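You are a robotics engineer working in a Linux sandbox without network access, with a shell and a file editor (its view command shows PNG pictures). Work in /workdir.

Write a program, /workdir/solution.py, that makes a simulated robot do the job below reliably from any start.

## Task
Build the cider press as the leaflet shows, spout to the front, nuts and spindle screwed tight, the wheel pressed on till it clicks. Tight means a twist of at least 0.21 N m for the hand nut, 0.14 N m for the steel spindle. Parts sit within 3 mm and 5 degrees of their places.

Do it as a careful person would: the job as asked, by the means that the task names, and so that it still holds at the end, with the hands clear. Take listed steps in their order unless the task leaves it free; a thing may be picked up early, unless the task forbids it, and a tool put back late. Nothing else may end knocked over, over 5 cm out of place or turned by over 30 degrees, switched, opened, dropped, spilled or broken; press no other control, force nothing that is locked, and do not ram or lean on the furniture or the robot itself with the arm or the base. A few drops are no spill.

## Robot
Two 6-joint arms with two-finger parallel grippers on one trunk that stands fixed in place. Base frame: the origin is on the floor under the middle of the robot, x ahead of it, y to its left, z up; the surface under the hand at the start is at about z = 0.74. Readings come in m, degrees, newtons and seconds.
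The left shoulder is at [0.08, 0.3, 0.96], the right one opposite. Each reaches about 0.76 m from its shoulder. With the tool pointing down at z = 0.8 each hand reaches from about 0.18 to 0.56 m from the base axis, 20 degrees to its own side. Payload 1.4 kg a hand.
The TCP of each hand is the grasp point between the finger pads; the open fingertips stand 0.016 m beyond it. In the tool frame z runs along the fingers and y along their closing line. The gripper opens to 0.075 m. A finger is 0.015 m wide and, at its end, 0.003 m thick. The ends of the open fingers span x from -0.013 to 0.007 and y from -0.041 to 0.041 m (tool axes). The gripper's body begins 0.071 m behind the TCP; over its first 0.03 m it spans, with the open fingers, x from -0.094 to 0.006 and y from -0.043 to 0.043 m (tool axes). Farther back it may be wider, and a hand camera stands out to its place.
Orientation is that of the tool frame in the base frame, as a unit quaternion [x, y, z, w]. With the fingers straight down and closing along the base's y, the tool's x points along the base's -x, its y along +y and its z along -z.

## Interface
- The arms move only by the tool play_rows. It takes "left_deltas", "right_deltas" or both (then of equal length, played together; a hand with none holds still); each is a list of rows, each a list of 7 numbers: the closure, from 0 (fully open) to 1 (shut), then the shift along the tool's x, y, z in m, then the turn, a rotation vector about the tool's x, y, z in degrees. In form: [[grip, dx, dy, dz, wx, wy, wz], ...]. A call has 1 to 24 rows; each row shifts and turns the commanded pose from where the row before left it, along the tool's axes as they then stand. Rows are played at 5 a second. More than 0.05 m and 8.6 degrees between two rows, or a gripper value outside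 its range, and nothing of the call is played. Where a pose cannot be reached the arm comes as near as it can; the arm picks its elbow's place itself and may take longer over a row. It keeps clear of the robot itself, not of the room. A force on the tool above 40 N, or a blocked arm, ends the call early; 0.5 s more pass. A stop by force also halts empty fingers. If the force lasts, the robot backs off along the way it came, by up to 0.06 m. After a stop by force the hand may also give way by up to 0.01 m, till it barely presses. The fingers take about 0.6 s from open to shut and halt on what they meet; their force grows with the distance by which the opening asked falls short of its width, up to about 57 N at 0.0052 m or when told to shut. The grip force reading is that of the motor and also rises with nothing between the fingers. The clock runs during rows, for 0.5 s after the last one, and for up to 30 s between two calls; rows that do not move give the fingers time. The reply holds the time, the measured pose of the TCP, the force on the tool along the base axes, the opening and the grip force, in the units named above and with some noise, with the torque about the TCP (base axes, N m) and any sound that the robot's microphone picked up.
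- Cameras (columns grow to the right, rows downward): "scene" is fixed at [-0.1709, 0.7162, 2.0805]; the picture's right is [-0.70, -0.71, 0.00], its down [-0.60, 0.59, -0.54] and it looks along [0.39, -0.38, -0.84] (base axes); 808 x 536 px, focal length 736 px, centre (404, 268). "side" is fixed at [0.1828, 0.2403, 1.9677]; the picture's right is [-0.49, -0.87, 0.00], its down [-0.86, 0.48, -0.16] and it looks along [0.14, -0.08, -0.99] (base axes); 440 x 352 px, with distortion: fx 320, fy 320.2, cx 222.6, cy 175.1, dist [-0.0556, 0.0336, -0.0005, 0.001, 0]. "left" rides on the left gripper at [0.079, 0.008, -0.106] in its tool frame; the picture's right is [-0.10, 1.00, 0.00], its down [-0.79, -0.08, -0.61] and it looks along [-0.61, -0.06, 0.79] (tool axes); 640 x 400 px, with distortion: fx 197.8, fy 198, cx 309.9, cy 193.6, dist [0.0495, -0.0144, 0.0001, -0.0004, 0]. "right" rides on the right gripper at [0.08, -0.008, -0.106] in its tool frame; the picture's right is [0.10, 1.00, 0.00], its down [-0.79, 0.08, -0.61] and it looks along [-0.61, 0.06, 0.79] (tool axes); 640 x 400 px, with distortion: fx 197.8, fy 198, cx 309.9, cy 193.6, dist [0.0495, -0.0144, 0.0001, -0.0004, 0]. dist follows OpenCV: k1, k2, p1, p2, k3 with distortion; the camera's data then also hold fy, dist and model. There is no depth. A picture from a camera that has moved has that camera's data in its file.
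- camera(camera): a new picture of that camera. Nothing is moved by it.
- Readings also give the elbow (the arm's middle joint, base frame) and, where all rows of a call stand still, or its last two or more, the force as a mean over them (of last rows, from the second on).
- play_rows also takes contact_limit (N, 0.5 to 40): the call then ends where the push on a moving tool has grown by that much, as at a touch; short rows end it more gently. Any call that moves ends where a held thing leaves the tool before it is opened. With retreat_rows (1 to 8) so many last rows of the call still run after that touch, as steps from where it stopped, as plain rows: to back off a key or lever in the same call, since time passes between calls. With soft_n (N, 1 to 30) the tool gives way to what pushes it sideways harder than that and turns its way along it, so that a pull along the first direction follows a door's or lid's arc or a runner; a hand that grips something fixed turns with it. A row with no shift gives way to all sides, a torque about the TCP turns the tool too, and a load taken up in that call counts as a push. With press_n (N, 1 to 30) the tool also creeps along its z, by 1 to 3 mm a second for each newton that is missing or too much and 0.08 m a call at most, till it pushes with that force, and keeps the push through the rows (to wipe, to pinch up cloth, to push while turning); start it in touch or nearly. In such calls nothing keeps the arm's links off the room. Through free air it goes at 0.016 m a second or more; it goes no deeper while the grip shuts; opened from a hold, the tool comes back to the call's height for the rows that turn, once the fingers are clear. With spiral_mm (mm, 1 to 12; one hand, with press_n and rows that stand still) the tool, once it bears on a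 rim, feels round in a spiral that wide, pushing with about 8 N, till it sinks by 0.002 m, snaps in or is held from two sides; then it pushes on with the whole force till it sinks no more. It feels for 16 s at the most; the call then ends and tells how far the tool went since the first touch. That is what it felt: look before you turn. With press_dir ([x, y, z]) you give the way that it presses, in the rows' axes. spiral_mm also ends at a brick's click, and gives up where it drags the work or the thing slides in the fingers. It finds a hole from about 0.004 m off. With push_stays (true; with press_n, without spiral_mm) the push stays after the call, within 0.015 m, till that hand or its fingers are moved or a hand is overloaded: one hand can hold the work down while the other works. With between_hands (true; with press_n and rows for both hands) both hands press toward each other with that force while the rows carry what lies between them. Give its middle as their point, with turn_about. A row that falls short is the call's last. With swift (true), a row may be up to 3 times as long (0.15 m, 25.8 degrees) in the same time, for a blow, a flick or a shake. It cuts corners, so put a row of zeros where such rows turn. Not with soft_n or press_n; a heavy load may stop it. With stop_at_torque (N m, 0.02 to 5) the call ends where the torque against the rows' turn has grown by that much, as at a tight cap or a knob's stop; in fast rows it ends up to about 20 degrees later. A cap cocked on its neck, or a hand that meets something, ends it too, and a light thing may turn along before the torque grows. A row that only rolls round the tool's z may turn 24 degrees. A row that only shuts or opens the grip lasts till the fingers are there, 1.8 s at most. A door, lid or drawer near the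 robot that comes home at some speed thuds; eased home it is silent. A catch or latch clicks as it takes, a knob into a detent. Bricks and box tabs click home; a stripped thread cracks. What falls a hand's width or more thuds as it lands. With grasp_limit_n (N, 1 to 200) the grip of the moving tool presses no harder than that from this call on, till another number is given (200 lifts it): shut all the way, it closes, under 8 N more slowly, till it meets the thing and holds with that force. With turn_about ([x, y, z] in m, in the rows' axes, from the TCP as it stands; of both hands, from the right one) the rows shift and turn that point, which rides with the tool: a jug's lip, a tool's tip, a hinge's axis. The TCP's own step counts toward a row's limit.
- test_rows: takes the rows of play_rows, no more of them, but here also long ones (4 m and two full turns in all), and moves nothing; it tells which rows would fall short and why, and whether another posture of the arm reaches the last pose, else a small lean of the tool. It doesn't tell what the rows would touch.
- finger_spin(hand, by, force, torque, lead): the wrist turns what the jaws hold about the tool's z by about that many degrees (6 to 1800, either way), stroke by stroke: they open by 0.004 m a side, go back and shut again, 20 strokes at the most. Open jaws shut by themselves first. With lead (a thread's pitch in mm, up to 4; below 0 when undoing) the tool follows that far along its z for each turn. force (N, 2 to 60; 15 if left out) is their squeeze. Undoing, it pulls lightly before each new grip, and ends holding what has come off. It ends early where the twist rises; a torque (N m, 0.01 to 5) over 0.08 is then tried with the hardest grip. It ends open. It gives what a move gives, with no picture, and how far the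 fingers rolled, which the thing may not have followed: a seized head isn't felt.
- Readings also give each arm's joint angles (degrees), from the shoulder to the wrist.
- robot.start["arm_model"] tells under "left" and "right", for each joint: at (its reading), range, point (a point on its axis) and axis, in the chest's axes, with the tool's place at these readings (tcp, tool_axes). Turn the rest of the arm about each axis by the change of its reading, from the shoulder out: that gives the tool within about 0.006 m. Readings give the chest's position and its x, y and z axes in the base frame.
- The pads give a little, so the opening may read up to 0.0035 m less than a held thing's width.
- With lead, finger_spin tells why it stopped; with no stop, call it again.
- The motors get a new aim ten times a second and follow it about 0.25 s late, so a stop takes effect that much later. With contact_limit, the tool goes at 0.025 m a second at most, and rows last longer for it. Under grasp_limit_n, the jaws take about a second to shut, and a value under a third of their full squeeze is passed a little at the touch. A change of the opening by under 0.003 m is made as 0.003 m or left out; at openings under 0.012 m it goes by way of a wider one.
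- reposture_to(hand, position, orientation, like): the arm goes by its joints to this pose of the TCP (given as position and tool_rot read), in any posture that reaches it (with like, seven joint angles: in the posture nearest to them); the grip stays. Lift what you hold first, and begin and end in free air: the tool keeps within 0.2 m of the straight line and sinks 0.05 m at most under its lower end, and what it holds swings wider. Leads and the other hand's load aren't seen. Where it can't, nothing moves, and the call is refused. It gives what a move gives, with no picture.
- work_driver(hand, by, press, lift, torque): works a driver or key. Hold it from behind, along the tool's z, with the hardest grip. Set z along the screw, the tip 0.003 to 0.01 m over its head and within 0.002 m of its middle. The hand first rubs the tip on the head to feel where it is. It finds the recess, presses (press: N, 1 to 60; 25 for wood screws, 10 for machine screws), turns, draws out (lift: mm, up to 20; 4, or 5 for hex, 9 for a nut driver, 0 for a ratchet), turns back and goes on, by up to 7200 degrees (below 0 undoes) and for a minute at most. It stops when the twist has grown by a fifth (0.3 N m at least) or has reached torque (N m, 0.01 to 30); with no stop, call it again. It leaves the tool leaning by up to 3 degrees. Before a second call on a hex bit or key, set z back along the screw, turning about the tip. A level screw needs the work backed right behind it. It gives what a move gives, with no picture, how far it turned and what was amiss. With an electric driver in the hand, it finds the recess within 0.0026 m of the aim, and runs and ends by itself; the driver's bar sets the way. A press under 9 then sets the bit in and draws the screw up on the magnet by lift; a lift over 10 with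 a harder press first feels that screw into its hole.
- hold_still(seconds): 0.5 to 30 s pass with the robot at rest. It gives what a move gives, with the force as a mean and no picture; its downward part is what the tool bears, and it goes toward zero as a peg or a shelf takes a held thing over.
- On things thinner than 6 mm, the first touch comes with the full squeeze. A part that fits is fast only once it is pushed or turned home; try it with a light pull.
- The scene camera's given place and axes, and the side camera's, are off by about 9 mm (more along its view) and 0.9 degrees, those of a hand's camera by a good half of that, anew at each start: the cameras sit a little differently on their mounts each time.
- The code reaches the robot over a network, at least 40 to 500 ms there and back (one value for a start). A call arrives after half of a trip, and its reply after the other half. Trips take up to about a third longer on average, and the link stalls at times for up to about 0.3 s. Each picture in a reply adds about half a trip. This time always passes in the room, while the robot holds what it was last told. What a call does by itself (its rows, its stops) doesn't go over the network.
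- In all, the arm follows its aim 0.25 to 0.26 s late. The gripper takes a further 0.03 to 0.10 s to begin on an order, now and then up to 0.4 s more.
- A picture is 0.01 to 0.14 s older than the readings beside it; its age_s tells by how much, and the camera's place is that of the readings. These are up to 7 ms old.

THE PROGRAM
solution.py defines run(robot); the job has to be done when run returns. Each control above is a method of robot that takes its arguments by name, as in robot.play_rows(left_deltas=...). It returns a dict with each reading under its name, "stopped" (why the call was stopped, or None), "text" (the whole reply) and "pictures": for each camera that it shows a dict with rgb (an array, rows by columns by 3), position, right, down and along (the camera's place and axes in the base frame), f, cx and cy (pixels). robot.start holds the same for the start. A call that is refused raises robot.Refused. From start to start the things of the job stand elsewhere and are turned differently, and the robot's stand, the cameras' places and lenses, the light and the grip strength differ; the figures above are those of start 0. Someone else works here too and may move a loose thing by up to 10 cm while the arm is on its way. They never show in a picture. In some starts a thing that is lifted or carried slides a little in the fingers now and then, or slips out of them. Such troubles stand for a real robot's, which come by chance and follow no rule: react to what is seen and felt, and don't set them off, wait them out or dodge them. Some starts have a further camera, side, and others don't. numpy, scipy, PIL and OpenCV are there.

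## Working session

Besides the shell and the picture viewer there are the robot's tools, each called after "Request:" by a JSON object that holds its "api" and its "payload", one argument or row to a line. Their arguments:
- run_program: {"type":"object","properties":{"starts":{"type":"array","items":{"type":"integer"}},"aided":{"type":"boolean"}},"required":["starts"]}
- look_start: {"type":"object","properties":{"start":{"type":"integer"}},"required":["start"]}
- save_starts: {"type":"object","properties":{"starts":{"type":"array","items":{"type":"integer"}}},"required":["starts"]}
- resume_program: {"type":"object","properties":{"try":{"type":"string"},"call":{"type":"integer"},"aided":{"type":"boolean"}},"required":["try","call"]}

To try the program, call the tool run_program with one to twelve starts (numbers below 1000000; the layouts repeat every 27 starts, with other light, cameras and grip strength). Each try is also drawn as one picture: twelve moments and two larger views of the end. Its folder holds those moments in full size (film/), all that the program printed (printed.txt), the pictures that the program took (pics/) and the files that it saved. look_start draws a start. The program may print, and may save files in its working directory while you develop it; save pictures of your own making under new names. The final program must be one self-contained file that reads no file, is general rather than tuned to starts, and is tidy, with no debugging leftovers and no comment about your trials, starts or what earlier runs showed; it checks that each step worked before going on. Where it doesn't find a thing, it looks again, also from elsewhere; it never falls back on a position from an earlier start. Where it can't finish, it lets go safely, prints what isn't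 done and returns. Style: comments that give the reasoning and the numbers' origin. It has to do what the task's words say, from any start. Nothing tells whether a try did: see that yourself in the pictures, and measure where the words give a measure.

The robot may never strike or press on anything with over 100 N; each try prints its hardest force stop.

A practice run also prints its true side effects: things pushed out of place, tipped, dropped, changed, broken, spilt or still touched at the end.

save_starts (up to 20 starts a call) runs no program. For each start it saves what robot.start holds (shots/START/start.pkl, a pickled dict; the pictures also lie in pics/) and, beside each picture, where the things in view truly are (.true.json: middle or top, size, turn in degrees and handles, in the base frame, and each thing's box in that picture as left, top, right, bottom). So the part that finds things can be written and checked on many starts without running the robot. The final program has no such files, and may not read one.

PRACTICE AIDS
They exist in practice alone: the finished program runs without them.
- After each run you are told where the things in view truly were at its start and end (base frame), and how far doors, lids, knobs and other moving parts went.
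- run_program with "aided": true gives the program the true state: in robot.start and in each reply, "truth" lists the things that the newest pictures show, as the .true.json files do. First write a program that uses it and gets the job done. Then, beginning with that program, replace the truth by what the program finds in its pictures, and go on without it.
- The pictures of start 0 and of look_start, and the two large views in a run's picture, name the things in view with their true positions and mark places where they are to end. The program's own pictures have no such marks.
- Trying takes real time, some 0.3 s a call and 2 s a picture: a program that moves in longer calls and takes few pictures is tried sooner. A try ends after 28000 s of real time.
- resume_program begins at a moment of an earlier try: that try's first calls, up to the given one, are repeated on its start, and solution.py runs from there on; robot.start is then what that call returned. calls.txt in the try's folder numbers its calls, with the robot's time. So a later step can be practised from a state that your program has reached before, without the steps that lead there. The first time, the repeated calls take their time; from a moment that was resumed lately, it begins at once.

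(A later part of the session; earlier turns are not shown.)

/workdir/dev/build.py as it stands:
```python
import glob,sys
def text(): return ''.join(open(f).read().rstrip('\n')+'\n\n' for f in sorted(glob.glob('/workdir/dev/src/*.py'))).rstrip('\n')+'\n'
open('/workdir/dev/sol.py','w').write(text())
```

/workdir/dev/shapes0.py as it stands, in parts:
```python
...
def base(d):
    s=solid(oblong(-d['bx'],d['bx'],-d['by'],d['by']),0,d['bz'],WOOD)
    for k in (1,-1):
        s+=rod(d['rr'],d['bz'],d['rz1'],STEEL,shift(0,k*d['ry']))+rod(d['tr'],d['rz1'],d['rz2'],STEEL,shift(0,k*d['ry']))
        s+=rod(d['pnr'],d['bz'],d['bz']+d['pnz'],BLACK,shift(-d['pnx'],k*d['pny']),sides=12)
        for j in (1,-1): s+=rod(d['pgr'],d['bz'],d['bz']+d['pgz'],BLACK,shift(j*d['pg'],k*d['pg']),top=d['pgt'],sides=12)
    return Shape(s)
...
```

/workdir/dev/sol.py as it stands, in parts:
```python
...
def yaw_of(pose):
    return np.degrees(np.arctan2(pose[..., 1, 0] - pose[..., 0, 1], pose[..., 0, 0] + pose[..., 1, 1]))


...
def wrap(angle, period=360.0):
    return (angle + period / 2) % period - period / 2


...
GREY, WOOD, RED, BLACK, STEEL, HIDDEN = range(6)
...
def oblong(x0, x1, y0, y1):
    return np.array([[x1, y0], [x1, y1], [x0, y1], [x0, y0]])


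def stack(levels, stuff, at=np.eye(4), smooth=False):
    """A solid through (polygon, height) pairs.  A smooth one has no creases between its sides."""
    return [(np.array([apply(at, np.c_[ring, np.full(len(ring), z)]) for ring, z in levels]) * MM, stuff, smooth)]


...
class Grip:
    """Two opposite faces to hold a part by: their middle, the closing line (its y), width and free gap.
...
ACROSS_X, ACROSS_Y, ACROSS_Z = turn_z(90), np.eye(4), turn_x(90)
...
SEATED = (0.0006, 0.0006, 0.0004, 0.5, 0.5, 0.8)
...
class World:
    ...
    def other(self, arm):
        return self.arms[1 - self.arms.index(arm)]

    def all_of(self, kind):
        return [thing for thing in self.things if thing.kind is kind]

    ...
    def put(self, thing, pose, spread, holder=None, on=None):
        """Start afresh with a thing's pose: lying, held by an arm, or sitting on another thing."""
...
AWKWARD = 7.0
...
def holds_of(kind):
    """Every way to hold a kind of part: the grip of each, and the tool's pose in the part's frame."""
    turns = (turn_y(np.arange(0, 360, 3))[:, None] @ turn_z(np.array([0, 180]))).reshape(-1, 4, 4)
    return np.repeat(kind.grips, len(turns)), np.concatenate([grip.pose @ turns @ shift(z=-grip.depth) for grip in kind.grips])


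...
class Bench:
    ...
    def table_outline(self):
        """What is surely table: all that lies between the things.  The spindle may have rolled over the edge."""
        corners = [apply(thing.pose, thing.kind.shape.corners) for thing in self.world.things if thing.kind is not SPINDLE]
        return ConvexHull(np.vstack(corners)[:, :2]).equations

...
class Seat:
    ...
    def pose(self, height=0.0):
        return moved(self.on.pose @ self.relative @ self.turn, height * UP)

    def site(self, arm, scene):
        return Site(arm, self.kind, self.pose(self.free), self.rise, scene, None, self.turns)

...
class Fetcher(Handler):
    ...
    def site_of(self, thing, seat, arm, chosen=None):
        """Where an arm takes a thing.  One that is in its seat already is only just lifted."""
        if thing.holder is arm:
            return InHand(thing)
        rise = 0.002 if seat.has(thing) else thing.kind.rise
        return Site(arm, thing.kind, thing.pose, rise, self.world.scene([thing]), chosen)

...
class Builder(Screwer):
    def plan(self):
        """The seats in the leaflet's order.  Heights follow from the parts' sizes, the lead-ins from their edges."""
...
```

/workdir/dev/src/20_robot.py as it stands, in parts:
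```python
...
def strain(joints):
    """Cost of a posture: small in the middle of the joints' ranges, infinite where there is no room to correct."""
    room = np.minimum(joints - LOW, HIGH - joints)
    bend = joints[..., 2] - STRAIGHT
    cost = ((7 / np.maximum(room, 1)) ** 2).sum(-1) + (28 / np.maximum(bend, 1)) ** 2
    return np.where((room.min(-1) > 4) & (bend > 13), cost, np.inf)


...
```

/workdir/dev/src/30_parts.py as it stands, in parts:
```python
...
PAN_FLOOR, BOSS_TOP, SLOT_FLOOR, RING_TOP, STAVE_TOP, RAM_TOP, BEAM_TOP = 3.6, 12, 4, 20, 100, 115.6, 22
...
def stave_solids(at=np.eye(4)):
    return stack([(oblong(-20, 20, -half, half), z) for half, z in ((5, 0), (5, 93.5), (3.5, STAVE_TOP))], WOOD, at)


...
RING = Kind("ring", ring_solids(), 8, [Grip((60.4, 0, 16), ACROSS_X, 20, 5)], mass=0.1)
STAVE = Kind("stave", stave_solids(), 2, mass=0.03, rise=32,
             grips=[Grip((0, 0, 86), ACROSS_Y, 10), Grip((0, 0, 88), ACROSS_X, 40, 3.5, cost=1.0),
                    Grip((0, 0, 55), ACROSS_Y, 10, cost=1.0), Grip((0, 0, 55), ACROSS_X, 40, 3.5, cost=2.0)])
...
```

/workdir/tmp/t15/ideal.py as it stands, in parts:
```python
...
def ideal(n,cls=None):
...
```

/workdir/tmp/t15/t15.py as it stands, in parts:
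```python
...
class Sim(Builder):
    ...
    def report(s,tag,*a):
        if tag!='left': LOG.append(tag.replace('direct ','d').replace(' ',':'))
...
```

```bash
cd /workdir/dev/src; cat 87_fetching.py 90_building.py; cat ../devrun.py
```

```text
# --------------------------------------------------------------------------------------
# Getting a part into a hand with a hold that suits its seat: at once, after setting it down
# elsewhere, from the other hand, or after drawing it within reach.
# --------------------------------------------------------------------------------------

# What a second grip counts for, on top of the costs of its postures.
DETOUR = 3.0


class Fetcher(Handler):
    def has_room(self, thing, pose, gap):
        """Whether a thing can lie at this pose: on the table, and this far from all else."""
        points = apply(pose, thing.kind.shape.cloud)
        return ((points[:, :2] @ self.table[:, :2].T + self.table[:, 2]).max() < 0.01
                and all(shape.distances(apply(inverse(at), points), np.full(len(points), gap)).min() > gap
                        for shape, at in self.world.scene([thing])))

    def stopovers(self, thing, poses, rise, takes, gives):
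        """For each pose and pair of arms: the costs of each hold for bringing the thing there, and for going on."""
        scene = self.world.scene([thing])
        for pose in poses:
            firsts = [(take, Site(take.arm, thing.kind, pose, rise, scene, np.isfinite(take.cost))) for take in takes]
            firsts = [(take, leave) for take, leave in firsts if np.isfinite(leave.cost.min())]
            for give in gives if firsts else ():
                if rise or any(take.arm is not give.arm for take, _ in firsts):
                    retake = Site(give.arm, thing.kind, pose, rise, scene, np.isfinite(give.cost))
                    for take, leave in firsts:
                        yield (take.cost + leave.cost).min() + (retake.cost + give.cost).min(), take, leave, retake, give

    def free_spots(self, thing, takes, gives):
        """Some poses on the table with room for a thing."""
        spots = self.rng.uniform((0.25, -0.6, TABLE_Z), (0.6, 0.75, TABLE_Z), (1500, 3))
        # Both arms that are to work there should find it at a handy distance, about 0.36 m.
        far = sum(np.min([np.abs(size((spots - shoulder(site.arm.hand)[:3, 3])[:, :2]) - 0.36) for site in sites], 0) ** 2
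                  for sites in (takes, gives))
        poses = moved(turn_z(self.rng.uniform(0, 360, len(spots))) @ thing.kind.rests[-1], spots)
        order = np.argsort(far + self.rng.uniform(0, 0.01, len(spots)))
        return itertools.islice((pose for pose in poses[order] if self.has_room(thing, pose, 0.02)), 30)

    def by_table(self, thing, takes, gives):
        """The best way to set a thing down for another hold: its cost, and what does it."""
        ways = self.stopovers(thing, self.free_spots(thing, takes, gives), thing.kind.rise, takes, gives)
        cost, take, leave, _, _ = min(ways, key=lambda way: way[0], default=(np.inf,) * 5)

        def do():
            self.take(thing, take, (take.cost + leave.cost).argmin())
            self.set_down(thing, leave.pose)

        return cost + DETOUR, do

    def set_down(self, thing, pose):
        arm, seat = thing.holder, Seat(thing.kind, self.base, np.eye(4), entry=12)
        seat.relative = inverse(self.base.pose) @ pose
        self.carry_to(thing, seat)
        self.look_at_held(thing)
        arm.follow(arm.line(seat.pose(-0.002) @ inverse(thing.pose)), 0.12, free=False)
        off = (thing.place() - seat.pose())[:3, 3]
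        if off[2] > 0.006:
            raise Trouble(f"the {thing.kind.name} did not come down to the table")
        self.world.put(thing, moved(seat.pose(), off * [1, 1, 0]), ROLLING if thing.kind is SPINDLE else SET_DOWN)
        self.back_off(arm)
        self.look(arm)

    def by_hand(self, thing, takes, gives):
        """The best way to pass a thing from one hand to the other: its cost, and what does it."""
        kind, count = thing.kind, 60
        spots = self.rng.uniform((0.3, -0.12, 0.95), (0.45, 0.12, 1.12), (count, 3))
        poses = moved(turn_z(self.rng.uniform(0, 360, count)) @ turn_x(self.rng.uniform(-70, 70, count))
                      @ turn_y(self.rng.uniform(-25, 25, count)), spots)
        ways = sorted((way for way in self.stopovers(thing, poses, 0, takes, gives) if way[1].arm is not way[4].arm),
                      key=lambda way: way[0])
        (grips, holds), best = holds_of(kind), (np.inf,)
        for least, take, offer, _, give in ways[:10]:
            costs = take.cost + offer.cost
            # The hands need room, so holds that are further apart are tried too.
            for first in [*np.argsort(costs)[:2], *np.argsort(costs + self.rng.uniform(0, 4, len(costs)))[:4]]:
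                if least < best[0] and np.isfinite(costs[first]):
                    pose = offer.pose @ kind.alike[offer.turn[first]]
                    joints = take.arm.joints_to(pose @ holds[first])
                    cost = self.meeting(thing, pose, take.arm, joints, grips[first], give)[0] + costs[first]
                    best = min(best, (cost, take, first, pose, give), key=lambda way: way[0])

        def do():
            _, take, first, pose, give = best
            giver = take.arm
            self.take(thing, take, first)
            turn = kind.alike[size(to_step(thing.pose @ kind.alike @ holds[first])[:, 3:]).argmin()]
            self.go(giver, giver.joints_to(pose @ inverse(thing.pose @ turn)))
            self.look_at_held(thing)
            cost, retake, second = self.meeting(thing, thing.place(), giver, giver.joints, giver.grip, give)
            if not np.isfinite(cost):
                raise Trouble(f"the other hand cannot get at the {kind.name}")
            self.take(thing, retake, second)

        return best[0] + DETOUR, do

    def meeting(self, thing, pose, giver, joints, grip, give):
        """Cost, site and hold for taking a thing out of a hand, which has to open and draw back afterwards."""
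        scene = self.world.scene([thing]) + giver.outline(joints, grip.width) + giver.outline(joints, grip.opening)[:1] \
            + giver.outline(giver.joints_to(giver.tool(joints) @ shift(z=-STANDOFF)), grip.opening)
        retake = Site(give.arm, thing.kind, pose, 0, scene, np.isfinite(give.cost))
        costs = retake.cost + give.cost
        return costs.min(), retake, costs.argmin()

    def draw_near(self, thing):
        """Draw a ring that is out of reach toward a shoulder, with the shut fingers laid over its near wall."""
        arm = min(self.arms, key=lambda arm: size(thing.middle() - shoulder(arm.hand)[:3, 3]))
        scene, heading, count = self.world.scene([thing]), heading_to(arm.hand, thing.middle()), 600
        pulls = [-length * turn_z(heading + aside)[:3, 0] for length in (0.11, 0.08, 0.05) for aside in (0, -15, 15, -30, 30)]
        pull = next((pull for pull in pulls if all(self.has_room(thing, moved(thing.pose, part * pull), 0.008)
                                                  for part in (0.5, 0.75, 1))), None)
        if pull is None or thing.kind not in (RING, HOOP):
            raise Trouble(f"the {thing.kind.name} is out of reach")
        top = TABLE_Z + 2 * thing.kind.shape.half[2]
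        # The fingertips go 12 mm past the wall's inner edge, so that they sink a little behind it.
        tip = np.r_[(thing.middle() + 0.04 * unit(pull))[:2], top - 0.002]
        tilts = self.rng.uniform(40, 68, count)
        tools = leaning(tip, heading + self.rng.uniform(-15, 15, count), tilts, self.rng.uniform(-110, 110, count)) \
            @ shift(z=-FINGER[0, 0] * MM)
        costs = 0.1 * tilts
        for by in (-0.004 * UP, 0.025 * UP, pull - 0.004 * UP):
            joints = arm.joints_to(moved(tools, by))
            costs = costs + strain(joints) + np.where(clearance(arm, joints, 0, scene) > 0.8, 0, np.inf)
        if not np.isfinite(costs.min()):
            raise Trouble(f"the {thing.kind.name} is out of reach")
        hook = inverse(thing.pose) @ tools[costs.argmin()]
        self.report("hook tilt %.0f cost %.1f" % (tilts[costs.argmin()], costs.min()), None, None, arm)
        self.park(self.world.other(arm))
        self.go(arm, arm.joints_to(moved(thing.pose @ hook, 0.025 * UP)), 0)
        self.look(arm)
        arm.follow(arm.line(thing.pose @ hook), 0.15, free=False)
        start, tool = thing.pose, arm.tool()
        arm.push(np.linspace(1, 3, 4))
        arm.follow(arm.line(moved(tool, pull), tool), 0.2, free=False, press=3)
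        drawn = (arm.tool() - tool)[:3, 3] * [1, 1, 0]
        arm.follow(arm.line(moved(arm.tool(), 0.04 * UP)), 0.3, free=False)
        self.world.put(thing, moved(start, drawn), (0.012, 0.012, 0.0001, 0.05, 0.05, 12))
        self.look(arm)

    def put_aside(self, thing):
        """Set a held thing down anywhere on the table."""
        take = InHand(thing)
        scene = self.world.scene([thing])
        for pose in self.free_spots(thing, [take], [take]):
            if np.isfinite(Site(take.arm, thing.kind, pose, thing.kind.rise, scene, np.isfinite(take.cost)).cost.min()):
                return self.set_down(thing, pose)

    def site_of(self, thing, seat, arm, chosen=None):
        """Where an arm takes a thing.  One that is in its seat already is only just lifted."""
        if thing.holder is arm:
            return InHand(thing)
        rise = 0.002 if seat.has(thing) else thing.kind.rise
        return Site(arm, thing.kind, thing.pose, rise, self.world.scene([thing]), chosen)

    def fetch(self, things, seat):
        """Take one of these like things with a hold that suits the seat.  Returns it."""
        kind = things[0].kind
        for _ in range(5):
            arms = [things[0].holder] if things[0].holder else self.arms
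            gives = [seat.site(arm, self.world.scene(things[:len(things) == 1])) for arm in self.arms]
            gives, ways = [give for give in gives if np.isfinite(give.cost.min())], [(np.inf, np.inf, None, None)]
            if not gives:
                raise Trouble(f"the place of the {kind.name} is out of reach")
            for thing, give in itertools.product(things, [give for give in gives if give.arm in arms]):
                take = self.site_of(thing, seat, give.arm, np.isfinite(give.cost))
                # After a mishap another hold may do better; one that has just failed is the last choice.
                costs = take.cost + give.cost + self.rng.uniform(0, min(seat.failures, 3), len(take.cost))
                costs += 3 * AWKWARD * (thing.holder is not None and seat.failures % 2 == 0)
                # Of like things, those that the other arm can reach are kept for it.
                spare = 5 * size(thing.middle() - shoulder(self.world.other(give.arm).hand)[:3, 3])
                ways.append((costs.min() - spare, costs.min(), thing, functools.partial(self.take, thing, take, costs.argmin())))
            _, cost, thing, do = min(ways, key=lambda way: way[0])
            self.report("direct %s %.1f" % (kind.name, cost), None, None, self.arms[0])
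            if cost > AWKWARD and not (seat.has(things[0]) and np.isfinite(cost)):
                sites = {thing: [self.site_of(thing, seat, arm) for arm in arms] for thing in things}
                handy = min(things, key=lambda thing: min(site.cost.min() for site in sites[thing]))
                takes = [site for site in sites[handy] if np.isfinite(site.cost.min())]
                detours = (self.by_hand, self.by_table) if kind in (STAVE, BEAM) else (self.by_table, self.by_hand)
                for detour in detours if takes else ():
                    other = detour(handy, takes, gives)
                    self.report("%s %.1f" % (detour.__name__, other[0]), None, None, self.arms[0])
                    if other[0] < cost:
                        (cost, do), thing = other, handy
                    if np.isfinite(cost):
                        break
                if np.isinf(cost):
                    thing, do = handy, functools.partial(self.put_aside if handy.holder else self.draw_near, handy)
            seat.thing, things = thing, [thing]
            do()
            if thing.holder is not None:
                return thing
        raise Trouble(f"no hold was found for the {kind.name}")
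# --------------------------------------------------------------------------------------
# The job, step by step as on the leaflet.
# --------------------------------------------------------------------------------------

# A part with this much play or more is set onto the axis of the press by sight.
ROOMY = 0.0009
# How many mishaps one part may have before the job is given up.
PATIENCE = 10


class Builder(Screwer):
    def plan(self):
        """The seats in the leaflet's order.  Heights follow from the parts' sizes, the lead-ins from their edges."""
        base = self.base
        pan, ring, hoop, beam, spindle = (self.world.all_of(kind)[0] for kind in (PAN, RING, HOOP, BEAM, SPINDLE))
        # The hoop takes the top 12 mm of the staves.
        hoop_z = SLOT_FLOOR + STAVE_TOP - 12
        return [Seat(PAN, base, shift(z=PLATE_TOP), entry=9, free=2, play=2),
                Seat(RING, pan, shift(z=PAN_FLOOR), entry=8, free=2.5, play=0.9),
                # Far and near staves first and those at the sides last: no stave then bars the way of a later one.
                *(Seat(STAVE, ring, turn_z(45 * k) @ shift(60.4, 0, SLOT_FLOOR) @ turn_z(90), entry=16, free=7, sway=2)
                  for k in (0, 4, 1, 7, 2, 5, 3, 6)),
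                Seat(HOOP, ring, shift(z=hoop_z), entry=12, free=3, play=3),
                Seat(RAM, hoop, shift(z=BOSS_TOP - PAN_FLOOR - hoop_z), entry=101, free=3, play=3),
                Seat(BEAM, base, shift(z=SHOULDER_Z) @ turn_z(90), entry=ROD_TOP - SHOULDER_Z, free=3),
                # A nut slides 10.5 mm down its rod before it bites, the spindle 25.5 mm down its hole.
                *(Seat(NUT, base, shift(0, y, ROD_TOP - 10.5), entry=10.5, spins=True,
                       thread=Thread(1.25, SHOULDER_Z + BEAM_TOP, 0.21)) for y in (-ROD_Y, ROD_Y)),
                Seat(SPINDLE, beam, shift(z=BEAM_TOP - 25.5), entry=25.5, free=5, spins=True,
                     thread=Thread(1.75, PLATE_TOP + BOSS_TOP + RAM_TOP + 1, 0.14)),
                Seat(WHEEL, spindle, shift(z=66.7), entry=11.6, free=3, spins=True)]

    def true_up(self, thing):
        """Take a seated part again and centre it, if it has come to rest near the 3 mm that are allowed."""
        seat = next(seat for seat in self.seats if seat.thing is thing)
        for _ in range(2):
            if size(self.off_axis(thing.pose)) > 0.0018:
                self.fetch([thing], seat)
                self.centre(thing, seat)
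                self.let_go(thing, seat)

    def fit(self, seat):
        """Bring a part into its seat, from whatever state an earlier mishap has left it in."""
        if seat.thing is None or not seat.thing.seated:
            loose = [seat.thing] if seat.thing else [each for each in self.world.all_of(seat.kind) if not each.seated]
            thing = self.fetch(loose, seat)
            if not seat.has(thing):
                thing.holder.sounds = ""
                self.carry_to(thing, seat)
                self.insert(thing, seat)
            if seat.play >= ROOMY:
                self.centre(thing, seat)
            if seat.kind is WHEEL:
                self.press_home(thing)
            self.let_go(thing, seat)
        if seat.thread:
            self.screw(seat.thing, seat.thread, seat.failures)
        if seat.kind is RAM:
            self.true_up(seat.on)
        if seat.play >= ROOMY:
            self.true_up(seat.thing)
        seat.done = True

    def recover(self):
        """Find out what the hands still hold, and get them clear."""
        for arm in self.arms:
            thing = arm.held
            arm.note(arm.robot.hold_still(seconds=1))
            if thing is not None and arm.is_empty():
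                below = moved(thing.kind.rests[-1], thing.middle() * [1, 1, 0] + TABLE_Z * UP)
                self.world.put(thing, below, ROLLING)
                thing.lost = True
            if not self.is_parked(arm):
                self.get_clear(arm)

    def build(self):
        troubled = False
        while seat := next((seat for seat in self.seats if not seat.done), None):
            try:
                if troubled:
                    self.recover()
                for thing in self.world.things:
                    moved_away = thing.misses > 1 and not thing.seated and thing.kind.grips and thing.kind is not STAVE
                    if thing.holder is None and (thing.lost or moved_away):
                        self.find(thing)
                self.fit(seat)
                troubled = False
            except Trouble as trouble:
                print(f"While fitting the {seat.kind.name}: {trouble}.")
                troubled, seat.failures = True, seat.failures + 1
                if seat.failures > PATIENCE:
                    raise

    def leave(self):
        """Put down what is still held, and take the hands away."""
        for arm in self.arms:
            with contextlib.suppress(Trouble):
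                if arm.held is not None:
                    self.put_aside(arm.held)
            with contextlib.suppress(Trouble):
                self.park(arm)


def run(robot):
    builder = Builder(robot)
    builder.seats = []
    try:
        builder.survey()
        builder.seats = builder.plan()
        builder.build()
        print("The cider press is built.")
    except (Trouble, robot.Refused) as trouble:
        left = [seat.kind.name for seat in builder.seats if not seat.done]
        print(f"Given up: {trouble}.  Not done: {', '.join(left) or 'all of it'}.")
    builder.leave()
"""Development harness: counts calls, saves states for offline replay and for resume_program."""
import sys,time,pickle,copyreg,os,glob,traceback
sys.path.insert(0,'/workdir');sys.path.insert(0,'/workdir/dev')
import numpy as np,cv2
np.set_printoptions(precision=2,suppress=True,linewidth=200)
import sol
from sol import *
KINDS={k.name:k for k in vars(sol).values() if isinstance(k,Kind)}
def kind_named(n): return KINDS[n]
copyreg.pickle(Kind,lambda k:(kind_named,(k.name,)))
_si=Shape.__init__
Shape.__init__=lambda s,solids:_si(s,[(c if c.ndim==3 else c.reshape(2,-1,3),a,b) for c,a,b in solids])
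copyreg.pickle(Shape,lambda s:(Shape,(s.solids,)))
class Proxy:
    def __init__(s,robot): s.robot=robot;s.n=0;s.start=robot.start;s.Refused=robot.Refused;s.truth={};s.t=0;s.wait=0;s.last=None
    def __getattr__(s,name):
        if name.startswith('__'): raise AttributeError(name)
        def call(**kw):
            t=time.time();s.n+=1;r=getattr(s.robot,name)(**kw);s.wait+=time.time()-t;s.t=r.get('t',s.t)
            if name=='camera': s.last=r
            if r.get('heard') or r.get('stopped'): print('!! call',s.n,name,'heard',r.get('heard'),'stopped',r.get('stopped'))
            return r
        return call
    def __reduce__(s): return (int,(s.n,))
def save(obj,name):
    with open(name,'wb') as f: pickle.dump(obj,f)
def strip(arm_list):
    for a in arm_list: a.reply={k:v for k,v in a.reply.items() if k!='pictures'}
VERBOSE=[1]
_absorb=World.absorb
def absorb(self,shot,*a,**k):
    rb=shot.arm.robot
    if isinstance(rb,Proxy):
        if not hasattr(shot,'n'): shot.n=rb.n;shot.truth=(rb.last or {}).get('truth')
        strip(self.arms);os.makedirs('st',exist_ok=True);rgb=shot.picture.rgb;shot.picture.rgb=None
        if not os.path.exists('st/%04d.pkl'%shot.n): save((self,shot),'st/%04d.pkl'%shot.n)
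        shot.picture.rgb=rgb
    t=time.process_time();cam=shot.arm.camera(shot.joints);r=_absorb(self,shot,*a,**k)
    if VERBOSE[0]:
        d=to_step(inverse(cam)@shot.picture.pose)
        print('  #%s %s cam %.1fmm %.2f° (%.1fs)'%(getattr(shot,'n','?'),shot.arm.hand[0],size(d[:3])*1e3,size(d[3:]),time.process_time()-t),' '.join('%s%s%d/%d'%(x.kind.name[:3],'*' if x.holder else '',x.match*100,x.points) for x in self.things if x.points>7 and (VERBOSE[0]>1 or x.holder or not x.confirmed() or x.kind is BASE)))
    return r
World.absorb=absorb
_shot=Shot.__init__
def shot_init(self,arm,other):
    _shot(self,arm,other)
    if isinstance(arm.robot,Proxy): self.n=arm.robot.n;self.truth=(arm.robot.last or {}).get('truth')
Shot.__init__=shot_init
def rundir(run): return sorted(glob.glob(f'/workdir/runs/{run}')or glob.glob(f'/workdir/runs/{run}*'))[-1] if not run.startswith('/') else run
def picfile(run,n):
    run=rundir(run)
    fs=sorted((f for f in glob.glob(f'{run}/pics/*.png') if not os.path.basename(f).startswith('000')),key=lambda f:int(os.path.basename(f).split('_')[0]))
    cs=[int(l.split()[0]) for l in open(f'{run}/calls.txt') if l.split()[-1]=='camera']
    return fs[cs.index(n)-len(cs)]
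def load(run,n):
    """(world, shot) as they were before picture n was absorbed"""
    run=rundir(run)
    w,s=pickle.load(open(f'{run}/st/%04d.pkl'%n,'rb'))
    w.rng=getattr(w,'rng',np.random.default_rng(0));upgrade(w)
    s.picture.rgb=cv2.imread(picfile(run,n))[...,::-1].astype(np.float32)
    return w,s
def draw(w,shot,scale=2,crop=None,extra=(),gamma=.8):
    pic=shot.picture;scene=w.scene()+list(extra);n=len(scene);scene+=shot.aim()
    im=np.clip((pic.rgb[...,::-1]/np.percentile(pic.rgb,90))**gamma*220,0,255).astype(np.uint8);im=cv2.resize(im,None,fx=scale,fy=scale,interpolation=cv2.INTER_CUBIC)
    for k in range(n+1):
        e=Edges(pic,scene,k)
        for (u,v),su in zip((e.pixels+.5)*scale-.5,e.sure):
            cv2.circle(im,(int(round(u*8)),int(round(v*8))),5,(0,255,0) if su else (255,255,0),-1,cv2.LINE_AA,3)
    if crop is not None: im=im[int(crop[1]*scale):int(crop[3]*scale),int(crop[0]*scale):int(crop[2]*scale)]
    return im
def show(run,ns,scale=1.5,crop=(60,0,580,260),cols=2,fit=True,out='/workdir/tmp/a.png'):
    from montage import montage
    ims=[]
    for n in ns:
        w,s=load(run,n)
        if fit: w.absorb(s)
        ims.append(draw(w,s,scale,crop))
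    cv2.imwrite(out,montage(ims,cols,labels=ns))
import json
def offline_shot(f,arm,other=None):
    d=json.load(open(f[:-4]+'.json'));d['rgb']=cv2.imread(f)[...,::-1]
    s=Shot.__new__(Shot);s.arm=arm;s.picture=Picture(d);s.joints=joints_for(arm.hand,s.picture.pose@inverse(arm.mount));s.width=75;s.other=[] if other is None else other.outline()
    return s
# ---- snapshots for resume_program, and traces
GRIPS={id(g):(k.name,i) for k in KINDS.values() for i,g in enumerate(k.grips)}
def grip_named(k,i): return KINDS[k].grips[min(i,len(KINDS[k].grips)-1)]
copyreg.pickle(Grip,lambda g:(grip_named,GRIPS[id(g)]))
def snap(b,name):
    rb=b.arms[0].robot;strip(b.arms);os.makedirs('snap',exist_ok=True);save(b,'snap/%s.pkl'%name);print('== snap',name,'call',rb.n,'t',rb.t)
def restore(rb,run,name):
    b=pickle.load(open(rundir(run)+'/snap/%s.pkl'%name,'rb'));rb.n=b.arms[0].robot
    for a in b.arms: a.robot=rb
    upgrade(b.world)
    return b
def upgrade(w):
    for a in w.arms:
        if a.drag.shape[1]==4: a.drag,a.drag_cov=USUAL_DRAG.copy(),DRAG_SPREAD[:,:,None]**2*np.eye(6)
    if len(w.arms[0].errors)==30:
        for a in w.arms:
            a.errors=np.r_[a.errors,np.zeros(6)];w.slots[a]=np.r_[w.slots[a],w.play_slots[a]]
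            m=joints_for(a.hand,a.read);a.joints=m-PLAY*np.tanh((a.command-m)/.12)
def mm(step): return '[%s | %s]'%(' '.join('%.1f'%v for v in step[:3]*1e3),' '.join('%.1f'%v for v in step[3:]))
def force(arm):
    r=arm.reply;return np.array(r.get(arm.hand+'_mean force',r[arm.hand+'_force']))
def rel(thing,seat): return to_step(inverse(shift(*seat.pose()[:3,3]))@thing.place()@inverse(moved(seat.pose(),-seat.pose()[:3,3])))
def tell(tag,thing,seat,arm=None):
    arm=arm or thing.holder;print('   ',tag,arm.robot.n,mm(rel(thing,seat)) if seat else '','F',force(arm).round(1),'w%.1f'%(arm.width*1e3),'m%d/%d'%(thing.match*100,thing.points) if thing else '',arm.reply.get('heard',''),arm.reply.get('stopped') or '',flush=True)
def truth(b,name):
    rb=b.arms[0].robot;return [(np.round(np.array(t['centre'])*1e3).astype(int).tolist(),t.get('yaw')) for t in (rb.last or {}).get('truth',[]) if name in t['name']] or [None]
FOLLOW=[]
_follow=Arm.follow
def follow(self,stops,*a,**k):
    if not isinstance(self.robot,Proxy): return _follow(self,stops,*a,**k)
    j0=self.joints.copy();m0=joints_for(self.hand,self.read);g=np.array(stops[-1]);lead={w:self.aim(g,w)-g+w*k.get('urge',0) for w in (1,-1)};last=g-(np.array(stops[-2]) if len(stops)>1 else j0)
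    try: return _follow(self,stops,*a,**k)
    finally:
        FOLLOW.append(dict(n=self.robot.n,hand=self.hand,j0=j0,m0=m0,goal=np.array(stops[-1]),j1=self.joints.copy(),m1=joints_for(self.hand,self.read),lead=lead,a=a,k=k,stops=len(stops),last=last,held=self.held and self.held.kind.name,F=force(self)))
        if len(FOLLOW)%10==0: save(FOLLOW,'follow.pkl')
Arm.follow=follow
Bench.report=lambda b,tag,th,seat,arm=None:tell(tag,th,seat,arm)
```

```bash
cd /workdir/dev; cat t15.py ideal.py layouts.py; grep -h RESULT ../runs/035*/printed.txt; free -m; ls ../runs | tail -20; du -sh ../runs; df -h /workdir | tail -1
```

```text
from ideal import *
import sol
class Sim(Builder):
    """moves are taken for granted"""
    def look(s,arm): pass
    def look_at_held(s,*a): pass
    def park(s,arm): arm.joints=PARKED[arm.hand]*1.
    def insert(s,th,seat): a=th.holder;a.joints=a.joints_to(seat.pose(seat.free)@inverse(th.pose));LOG.append('tilt%.0f'%lean_of(a.tool()@turn_x(180)))
    def centre(s,*a): pass
    def press_home(s,th):
        a=th.holder;c=a.aim(a.joints,0,36);LOG.append('wound%s'%c.round().astype(int))
    def screw(s,th,thread,whim):
        arm,hold,length=s.best_stroke(th,(inverse(s.base.pose)@th.pose)[2,3]-thread.home,0);LOG.append('screw%s%d/%.0f'%(arm.hand[0],length,lean_of(hold@turn_x(180))));s.reach_for(th,arm,th.kind.grips[0],hold)
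        th.pose=moved(th.pose,(TABLE_Z+thread.home-th.pose[2,3])*UP);s.back_off(arm)
    def shut_on(s,th,arm,force=200): arm.opening=0;arm.width=arm.grip.width
    def report(s,tag,*a):
        if tag!='left': LOG.append(tag.replace('direct ','d').replace(' ',':'))
def follow(a,stops,pace=1,free=True,opening=None,**k):
    a.joints=np.array(stops[-1])
    if opening is not None and a.held is None: a.opening=a.width=opening
    if pace<.5 and opening is not None and pace not in(.7,): LOG.append('slow')
def fingers(a,o,**k): a.opening=o;a.width=o
Arm.follow=follow;Arm.settle=lambda *a,**k:False;Arm.set_fingers=fingers;Arm.push=Arm.pin=lambda *a,**k:None;Thing.confirmed=lambda s:True;World.tie=lambda *a:None
_take=Handler.take
def take(s,thing,site,hold): _take(s,thing,site,hold);LOG.append('%s%d'%(site.arm.hand[0].upper(),hold//240))
Handler.take=take
LOG=[]
KEY=dict(pan='p',ring='r',stave='s',hoop='h',ram='a',beam='b',nut='n',spindle='x',wheel='w')
def run_layout(n,do,prep=None):
    b=ideal(n,Sim);w=b.world;b.table=b.table_outline();b.seats=b.plan();print('\n',n,b.base.pose[:2,3],end='')
    if prep: prep(b)
    for seat in b.seats:
        LOG.clear();t=time.time()
        if KEY[seat.kind.name] in do:
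            try: b.fit(seat)
            except Trouble as e: LOG.append('!!'+str(e))
            print('  ',' '.join(LOG),'%.0fs'%(time.time()-t),end=';',flush=True)
        if not seat.done:
            th=seat.thing or [x for x in w.all_of(seat.kind) if not x.seated][0];seat.thing=th;seat.turn=np.eye(4);w.put(th,seat.pose(),SEATED);th.seated=True
            if seat.thread: th.pose=moved(th.pose,(TABLE_Z+seat.thread.home-th.pose[2,3])*UP)
            for a in b.arms: b.park(a)
if __name__=='__main__':
    for n in map(int,sys.argv[2:]): run_layout(n,sys.argv[1])
"""Ideal worlds from the truth of the 27 layouts, for planner tests."""
from devrun import *
from layouts import layout
class Dummy:
    def __init__(s,n): s.start=pickle.load(open(f'/workdir/shots/{n}/start.pkl','rb'))
def ideal(n,cls=None):
    L=layout(n);b=(cls or Bench)(Dummy(n));w=b.world
    p=np.array(L['juice pan'][0]['centre'][:2])-[0,.0165];B=p+[.105,-.305]
    b.base.pose=shift(*B,TABLE_Z);b.add(PAN,shift(*p,TABLE_Z)@turn_z(-90))
    at=lambda t,dy=0:shift(*t['centre'][:2],TABLE_Z)@turn_z(t['yaw']+dy)
    S=L['oak stave'];c=np.mean([t['centre'][:2] for t in S],0);b.add(FULL_RACK,shift(*c,TABLE_Z)@turn_z(S[0]['yaw']))
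    for k,nm in((BEAM,'cross beam'),(HOOP,'top hoop'),(RING,'slotted ring'),(RAM,'wooden ram'),(NUT,'hand nut')):
        for t in L.get(nm,[]): b.add(k,at(t))
    for t in L.get('steel spindle',[]):
        q=turn_z(t['yaw'])@SPINDLE.rests[0];b.add(SPINDLE,moved(q,np.r_[t['centre'][:2],TABLE_Z]-apply(q,SPINDLE.shape.middle)*[1,1,0]))
    b.add(WHEEL,shift(B[0]-.06,B[1]+.514,TABLE_Z))
    for a in b.arms: a.floor=TABLE_Z;a.joints=np.array([52*SIDE[a.hand],-8,85,55,0,0.])
    return b
import json,glob,numpy as np
def layout(n):
    T={}
    for f in sorted(glob.glob(f'/workdir/shots/{n}/pics/*.true.json')):
        for t in json.load(open(f))['things']:
            T[(t['name'],tuple(t['centre']))]=t
    L={}
    for (k,_),t in T.items(): L.setdefault(k,[]).append(t)
    return L
if __name__=='__main__':
  d=lambda p:'%3.0f/%3.0f'%(100*np.hypot(p[0]-.06,p[1]-.3),100*np.hypot(p[0]-.06,p[1]+.3))
  print('n  base xy       base    pan     ring    beam    yaw  hoop    ram     spind   stave(far from L, far from R) yaw nuts')
  for n in range(27):
    L=layout(n);p=np.array(L['juice pan'][0]['centre'][:2])-[0,.0165];b=p+[.105,-.305]
    g=lambda k:d(L[k][0]['centre']) if k in L else '   -   '
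    S=np.array([t['centre'] for t in L['oak stave']])
    print('%2d %.3f %.3f'%(n,*b),d(b),d(p),g('slotted ring'),g('cross beam'),'%4.0f'%L['cross beam'][0]['yaw'],g('top hoop'),g('wooden ram'),g('steel spindle'),'%3.0f %3.0f %4.0f'%(100*np.hypot(S[:,0]-.06,S[:,1]-.3).max(),100*np.hypot(S[:,0]-.06,S[:,1]+.3).max(),L['oak stave'][0]['yaw']),len(S),[d(t['centre']) for t in L.get('hand nut',[])],L['juice pan'][0]['yaw'])
RESULT done 17 failures [(13, 'nut', 1)] time 2816 wait 2661 robot 2451 calls 1334
RESULT done 5 failures [(5, 'stave', 11)] time 587 wait 510 robot 543 calls 352
RESULT done 15 failures [(13, 'nut', 1), (15, 'spindle', 11)] time 2657 wait 2487 robot 2269 calls 1195
RESULT done 3 failures [(3, 'stave', 11)] time 824 wait 725 robot 785 calls 450
RESULT done 5 failures [(5, 'stave', 11)] time 539 wait 466 robot 550 calls 303
RESULT done 5 failures [(5, 'stave', 11)] time 541 wait 458 robot 485 calls 307
               total        used        free      shared  buff/cache   available
Mem:            3984         359        3395          13         459        3624
Swap:              0           0           0
021_start25
021_start8
022_start0
023_start0
024_start0
025_start0
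026_start0
027_start0
028_start0
029_start0
030_start0
031_start0
032_start0
033_start0
035_start1
035_start13
035_start15
035_start2
035_start7
035_start9
1.4G	../runs
/dev/vda        252G  3.7G   78G   5% /
```

```bash
cd /workdir/dev; cp -r src src_old8; python - <<'E'
import re
def sub(f,a,b,n=1):
    s=open('src/'+f).read();assert s.count(a)>=1,(f,a);open('src/'+f,'w').write(s.replace(a,b) if n==0 else s.replace(a,b,n))
sub('30_parts.py','''    return stack([(oblong(-20, 20, -half, half), z) for half, z in ((5, 0), (5, 93.5), (3.5, STAVE_TOP))], WOOD, at)''',
'''    levels = ((17.5, 2.5, 0), (20, 5, 2.5), (20, 5, 93.5), (20, 3.5, STAVE_TOP))
    return stack([(oblong(-x, x, -y, y), z) for x, y, z in levels], WOOD, at)''')
sub('20_robot.py','(28 / np.maximum(bend, 1)) ** 2','(30 / np.maximum(bend, 1)) ** 3')
sub('90_building.py','''                # Far and near staves first and those at the sides last: no stave then bars the way of a later one.
''','')
sub('90_building.py','for k in (0, 4, 1, 7, 2, 5, 3, 6)),','for k in range(8)),')
sub('90_building.py','''    def true_up(self, thing):''','''    def order_staves(self):
        """Sort the staves' seats so that none bars the way to a later one: last comes the easiest among all the rest."""
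        seats = [seat for seat in self.seats if seat.kind is STAVE]
        first = self.seats.index(seats[0])
        takes = [np.min([self.site_of(stave, seats[0], arm).cost for stave in self.world.all_of(STAVE)], 0)
                 for arm in self.arms]

        def cost(seat):
            scene = self.world.scene() + [(STAVE.shape, other.pose()) for other in seats if other is not seat]
            return min((seat.site(arm, scene).cost + np.minimum(take, AWKWARD)).min() for arm, take in zip(self.arms, takes))

        while seats:
            last = min(seats, key=cost)
            self.report("order %d:%.1f" % (round(yaw_of(last.relative) / 45 - 2) % 8, cost(last)), None, None, self.arms[0])
            seats.remove(last)
            self.seats[first + len(seats)] = last

    def true_up(self, thing):''')
sub('90_building.py','''        seat.done = True
''','''        if seat.kind is RING:
            self.order_staves()
        seat.done = True
''')
E
python build.py; sed -i 's/^    for seat in b.seats:$/    for k in range(17):\n        seat=b.seats[k]/' t15.py; cat >> t15.py <<'E'
    import resource;print('\nrss',resource.getrusage(0).ru_maxrss//1024)
E
(OMP_NUM_THREADS=1 python t15.py rs 2 7 9 13 > ../tmp/a1.txt 2>&1 & OMP_NUM_THREADS=1 python t15.py rs 8 10 14 5 > ../tmp/a2.txt 2>&1; wait); cat ../tmp/a1.txt ../tmp/a2.txt
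```

```text
 2 [0.6 0.1]   dring:1.1 L0 tilt42 order:5:0.8 order:2:0.8 order:6:1.0 order:3:1.0 order:4:1.2 order:1:3.2 order:0:inf order:7:3.0 9s;   dstave:3.1 L1 tilt51 0s;   !!the place of the stave is out of reach 0s;   dstave:3.4 L0 tilt39 0s;   dstave:1.5 L0 tilt51 1s;   dstave:1.6 R0 tilt54 0s;   dstave:1.7 R0 tilt54 1s;   dstave:2.1 L0 tilt57 1s;   dstave:inf by_hand:inf by_table:6.3 L0 dstave:0.7 L0 tilt36 8s;
 7 [0.55 0.15]   dring:0.7 L0 tilt36 order:5:0.5 order:2:0.5 order:3:0.6 order:6:0.7 order:4:0.7 order:1:0.7 order:0:inf order:7:2.7 10s;   dstave:2.7 L1 tilt45 0s;   !!the place of the stave is out of reach 0s;   dstave:0.8 L0 tilt33 0s;   dstave:1.7 R0 tilt54 1s;   dstave:1.4 R0 tilt57 1s;   dstave:1.4 R0 tilt54 1s;   dstave:0.9 L0 tilt39 1s;   dstave:0.7 L0 tilt36 0s;
 9 [0.55 0.1 ]   dring:0.9 L0 tilt36 order:2:0.9 order:5:0.9 order:6:0.9 order:3:1.0 order:4:1.0 order:1:1.2 order:0:inf order:7:2.9 10s;   dstave:3.0 L1 tilt51 0s;   !!the place of the stave is out of reach 0s;   dstave:5.3 L0 tilt39 0s;   dstave:1.4 R0 tilt48 1s;   dstave:1.2 R0 tilt45 1s;   dstave:1.6 R0 tilt42 1s;   dstave:2.1 L0 tilt57 0s;   dstave:inf by_hand:inf by_table:5.9 L0 dstave:0.5 L0 tilt27 9s;
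 13 [0.59 0.2 ]   dring:inf hook:tilt:45:cost:5.6 dring:0.8 L0 tilt36 order:5:0.6 order:2:0.6 order:3:0.7 order:6:0.7 order:4:1.4 order:1:1.9 order:0:inf order:7:2.9 8s;   dstave:2.9 L1 tilt48 0s;   !!the place of the stave is out of reach 0s;   dstave:2.0 L0 tilt36 0s;   dstave:1.7 L0 tilt39 1s;   dstave:0.9 L0 tilt42 0s;   dstave:1.2 L0 tilt51 1s;   dstave:1.1 L0 tilt51 1s;   dstave:1.6 L0 tilt54 0s;
rss 139

 8 [0.65 0.05]   dring:inf hook:tilt:41:cost:4.9 dring:1.2 L0 tilt42 order:5:1.2 order:2:1.2 order:6:1.6 order:3:3.6 order:4:3.2 order:0:inf order:1:5.7 order:7:8.9 8s;   dstave:inf by_hand:inf by_table:7.8 L0 dstave:3.6 L1 tilt66 9s;   dstave:5.7 R1 tilt75 1s;   !!the place of the stave is out of reach 0s;   dstave:3.2 R1 tilt57 1s;   dstave:1.9 R0 tilt54 2s;   dstave:2.0 R0 tilt54 0s;   dstave:2.2 L0 tilt57 1s;   dstave:7.7 by_hand:inf L0 tilt60 5s;
 10 [ 0.64 -0.  ]   dring:2.9 L0 tilt48 order:6:2.5 order:5:2.5 order:2:2.5 order:3:2.5 order:4:2.8 order:0:inf order:1:4.0 order:7:9.1 6s;   dstave:inf by_hand:inf by_table:10.2 R1 dstave:4.2 L1 tilt69 8s;   dstave:4.0 R1 tilt69 1s;   !!the place of the stave is out of reach 0s;   dstave:2.8 R1 tilt48 1s;   dstave:1.5 R0 tilt48 1s;   dstave:inf by_hand:inf by_table:5.0 R0 dstave:1.3 L0 tilt51 7s;   dstave:inf by_hand:inf by_table:6.0 R0 dstave:1.2 L0 tilt51 6s;   dstave:2.6 R0 tilt45 0s;
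 14 [0.65 0.05]   dring:2.7 L0 tilt48 order:5:1.7 order:2:1.7 order:6:1.7 order:4:5.4 order:3:3.3 order:0:inf order:7:3.9 order:1:5.8 6s;   dstave:6.1 R1 tilt72 2s;   dstave:3.9 L1 tilt69 1s;   !!the place of the stave is out of reach 0s;   dstave:2.5 R0 tilt54 1s;   dstave:inf by_hand:inf by_table:9.1 R0 dstave:5.2 L0 tilt60 7s;   dstave:inf by_hand:inf by_table:5.5 R0 dstave:1.4 R0 tilt57 6s;   dstave:inf by_hand:inf by_table:5.1 R0 dstave:1.1 L0 tilt48 6s;   dstave:inf by_hand:inf by_table:5.0 R0 dstave:1.1 L0 tilt48 6s;
 5 [0.59 0.  ]   dring:1.6 L0 tilt45 order:6:1.2 order:5:1.4 order:2:1.4 order:3:1.4 order:4:1.8 order:0:inf order:1:3.4 order:7:3.9 7s;   dstave:3.9 L1 tilt69 1s;   dstave:3.4 R1 tilt57 0s;   !!the place of the stave is out of reach 0s;   dstave:2.0 R0 tilt45 1s;   dstave:1.3 R0 tilt39 1s;   dstave:3.8 L0 tilt60 0s;   dstave:inf by_hand:inf by_table:4.2 R0 dstave:0.9 L0 tilt45 8s;   dstave:1.4 R0 tilt39 0s;
rss 128
```

```bash
cd /workdir/dev; cat > t26.py <<'E'
from t15 import *
def prep(n):
    b=ideal(n,Sim);w=b.world;b.table=b.table_outline();b.seats=b.plan()
    for seat in b.seats[:2]:
        th=w.all_of(seat.kind)[0];w.put(th,seat.pose(),SEATED);th.seated=True
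    return b
for n in (7,2,8,10):
    b=prep(n);S=b.seats[2:10];print(n,b.base.pose[:2,3])
    for z,past,gap in ((88,7.5,3.5),(92,7.5,2.5),(94,5,2.5),(95,5,2.5),(95,3.5,2.5),(96,3.5,2.5),(96,5,2.5),(97,3.5,2.5),(96,3.5,3.5)):
        STAVE.grips=[Grip((0,0,z),ACROSS_X,40,gap,past=past)];holds_of.cache_clear();out=[]
        for k,present in ((0,()),(0,(1,7)),(7,()),(7,(0,)),(1,()),(1,(0,)),(7,(0,6)),(4,(0,1,2,3,5,6,7))):
            scene=b.world.scene()+[(STAVE.shape,S[j].pose()) for j in present]
            c=[S[k].site(a,scene).cost for a in b.arms];i=np.argmin([x.min() for x in c]);h=c[i].argmin()
            out.append('%s%4.1f/%3d%s'%('LR'[i],c[i].min(),wrap(h//2*3-180),'u'if h%2 else 'o'))
        print('  ',z,past,gap,' '.join(out))
E
python t26.py
```

```text
7 [0.55 0.15]
   88 7.5 3.5 L 0.9/ 45u L inf/-180o L 0.9/ 45u L inf/-180o L 1.0/-48o L inf/-180o L inf/-180o L inf/-180o
   92 7.5 2.5 L 1.9/ 42u L inf/-180o L 2.0/ 42u L inf/-180o L 2.2/-48o L inf/-180o L inf/-180o L 2.1/  9u
   94 5 2.5 L 1.1/-42o L inf/-180o L 1.1/-42o L inf/-180o L 1.3/-48o L 5.1/-30u L inf/-180o L 0.9/-24o
   95 5 2.5 L 1.1/ 42u L 2.5/-33o L 1.1/-42o L 2.5/ 33u L 1.3/ 48u L 3.2/-33o L 2.5/ 33u L 0.9/-24o
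   95 3.5 2.5 L 1.1/ 42u L 2.4/-45o L 1.1/-42o L 2.4/ 45u L 1.3/ 48u L 2.6/ 45u L 2.4/-45o L 0.9/-24o
   96 3.5 2.5 L 1.1/ 39u L 1.8/-48o L 1.1/ 39u L 1.8/ 48u L 1.3/-48o L 1.9/ 48u L 1.8/-48o L 0.7/ 18u
   96 5 2.5 L 1.1/ 42u L 1.9/ 36u L 1.1/ 42u L 1.9/ 36u L 1.3/-48o L 2.3/ 39u L 1.9/ 36u L 0.9/-24o
   97 3.5 2.5 L 0.7/ 36u L 1.5/ 51u L 0.8/-36o L 1.5/ 51u L 1.1/ 42u L 1.6/-51o L 1.5/ 51u L 0.4/ 24u
   96 3.5 3.5 L 0.4/ 39u L inf/-180o L 0.5/ 42u L inf/-180o L 0.7/-48o L 3.7/ 39o L inf/-180o L 0.2/-24o
2 [0.6 0.1]
   88 7.5 3.5 L 1.1/-54o L inf/-180o L 1.1/-54o L inf/-180o L 1.7/-72o L inf/-180o L inf/-180o L inf/-180o
   92 7.5 2.5 L 2.2/ 54u L inf/-180o L 2.2/-54o L inf/-180o R 2.8/-75o L inf/-180o L inf/-180o L 2.2/-63o
   94 5 2.5 L 1.4/ 54u L inf/-180o L 1.4/-54o L inf/-180o R 2.0/-75o L inf/-180o L inf/-180o L 1.0/-33o
   95 5 2.5 L 1.4/ 54u L inf/-180o L 1.4/ 54u L inf/-180o R 2.0/-75o L inf/-180o L inf/-180o L 1.0/ 33u
   95 3.5 2.5 L 1.4/ 54u L 3.0/ 45u L 1.4/ 54u L 3.0/-45o R 1.9/-75o L 6.2/ 48o L 3.0/ 45u L 1.0/ 33u
   96 3.5 2.5 L 1.4/-54o L 2.1/-48o L 1.4/ 54u L 2.1/-48o R 1.9/-75o L 5.2/ 51o L 2.1/-48o L 0.9/-30o
   96 5 2.5 L 1.4/ 54u L inf/-180o L 1.4/-54o L inf/-180o R 2.0/ 75u L inf/-180o L inf/-180o L 1.0/ 33u
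   97 3.5 2.5 L 1.2/-51o L 1.6/ 51u L 1.2/ 51u L 1.7/-51o R 1.9/ 78u L 4.7/ 51o L 1.7/ 51u L 0.5/-30o
   96 3.5 3.5 L 0.7/-54o L inf/-180o L 0.7/ 54u L inf/-180o R 1.3/-75o L10.8/ 45o L inf/-180o L 0.3/ 33u
8 [0.65 0.05]
   88 7.5 3.5 L 1.4/-69o L inf/-180o L 1.4/-69o L inf/-180o R 3.1/ 75u L inf/-180o L inf/-180o L inf/-180o
   92 7.5 2.5 L 2.5/ 69u L inf/-180o L 2.5/-69o L inf/-180o R 3.5/-75o L inf/-180o L inf/-180o L 2.2/-63o
   94 5 2.5 L 1.7/-69o L inf/-180o L 1.7/-69o L inf/-180o R 2.5/ 75u L inf/-180o L inf/-180o L 1.2/-45o
   95 5 2.5 L 1.7/-69o L inf/-180o L 1.7/-69o L inf/-180o R 2.5/-75o L inf/-180o L inf/-180o L 1.2/ 45u
   95 3.5 2.5 L 1.7/-69o L inf/-180o L 1.7/ 69u L inf/-180o R 2.4/-75o L inf/-180o L inf/-180o L 1.2/ 45u
   96 3.5 2.5 L 1.7/ 69u L inf/-180o L 1.7/ 69u L inf/-180o R 2.3/-78o L inf/-180o L inf/-180o L 1.2/-45o
   96 5 2.5 L 1.7/-69o L inf/-180o L 1.7/-69o L inf/-180o R 2.4/ 78u L inf/-180o L inf/-180o L 1.2/ 45u
   97 3.5 2.5 L 1.7/-69o L 6.3/-57o L 1.7/-69o L 5.7/-57o R 2.2/-78o L inf/-180o L 5.7/-57o L 0.9/-42o
   96 3.5 3.5 L 1.0/ 69u L inf/-180o L 1.0/ 69u L inf/-180o R 1.7/ 75u L inf/-180o L inf/-180o L 0.5/-45o
10 [ 0.64 -0.  ]
   88 7.5 3.5 R 1.7/-72o L inf/-180o L 1.6/-72o L inf/-180o R 1.5/-72o L inf/-180o L inf/-180o L inf/-180o
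   92 7.5 2.5 R 2.7/ 75u L inf/-180o L 2.7/-75o L inf/-180o R 2.7/-75o L inf/-180o L inf/-180o R 2.2/-63o
   94 5 2.5 R 1.9/ 75u L inf/-180o L 1.9/ 75u L inf/-180o R 1.8/-72o L inf/-180o L inf/-180o R 1.3/ 51u
   95 5 2.5 R 1.9/ 75u L inf/-180o L 1.9/ 75u L inf/-180o R 1.8/-72o L inf/-180o L inf/-180o R 1.3/ 51u
   95 3.5 2.5 R 1.9/-75o L inf/-180o L 1.8/ 75u L inf/-180o R 1.8/-72o L inf/-180o L inf/-180o R 1.3/-51o
   96 3.5 2.5 R 1.9/-75o L inf/-180o L 1.8/ 75u L inf/-180o R 1.8/ 72u L inf/-180o L inf/-180o R 1.3/ 51u
   96 5 2.5 R 1.9/-75o L inf/-180o L 1.9/-75o L inf/-180o R 1.8/-72o L inf/-180o L inf/-180o R 1.3/ 51u
   97 3.5 2.5 R 1.9/-75o L inf/-180o L 1.8/ 75u L inf/-180o R 1.8/ 72u L inf/-180o L inf/-180o R 1.1/ 45u
   96 3.5 3.5 R 1.2/-75o L inf/-180o L 1.2/ 75u L inf/-180o R 1.1/ 72u L inf/-180o L inf/-180o R 0.6/ 51u
```

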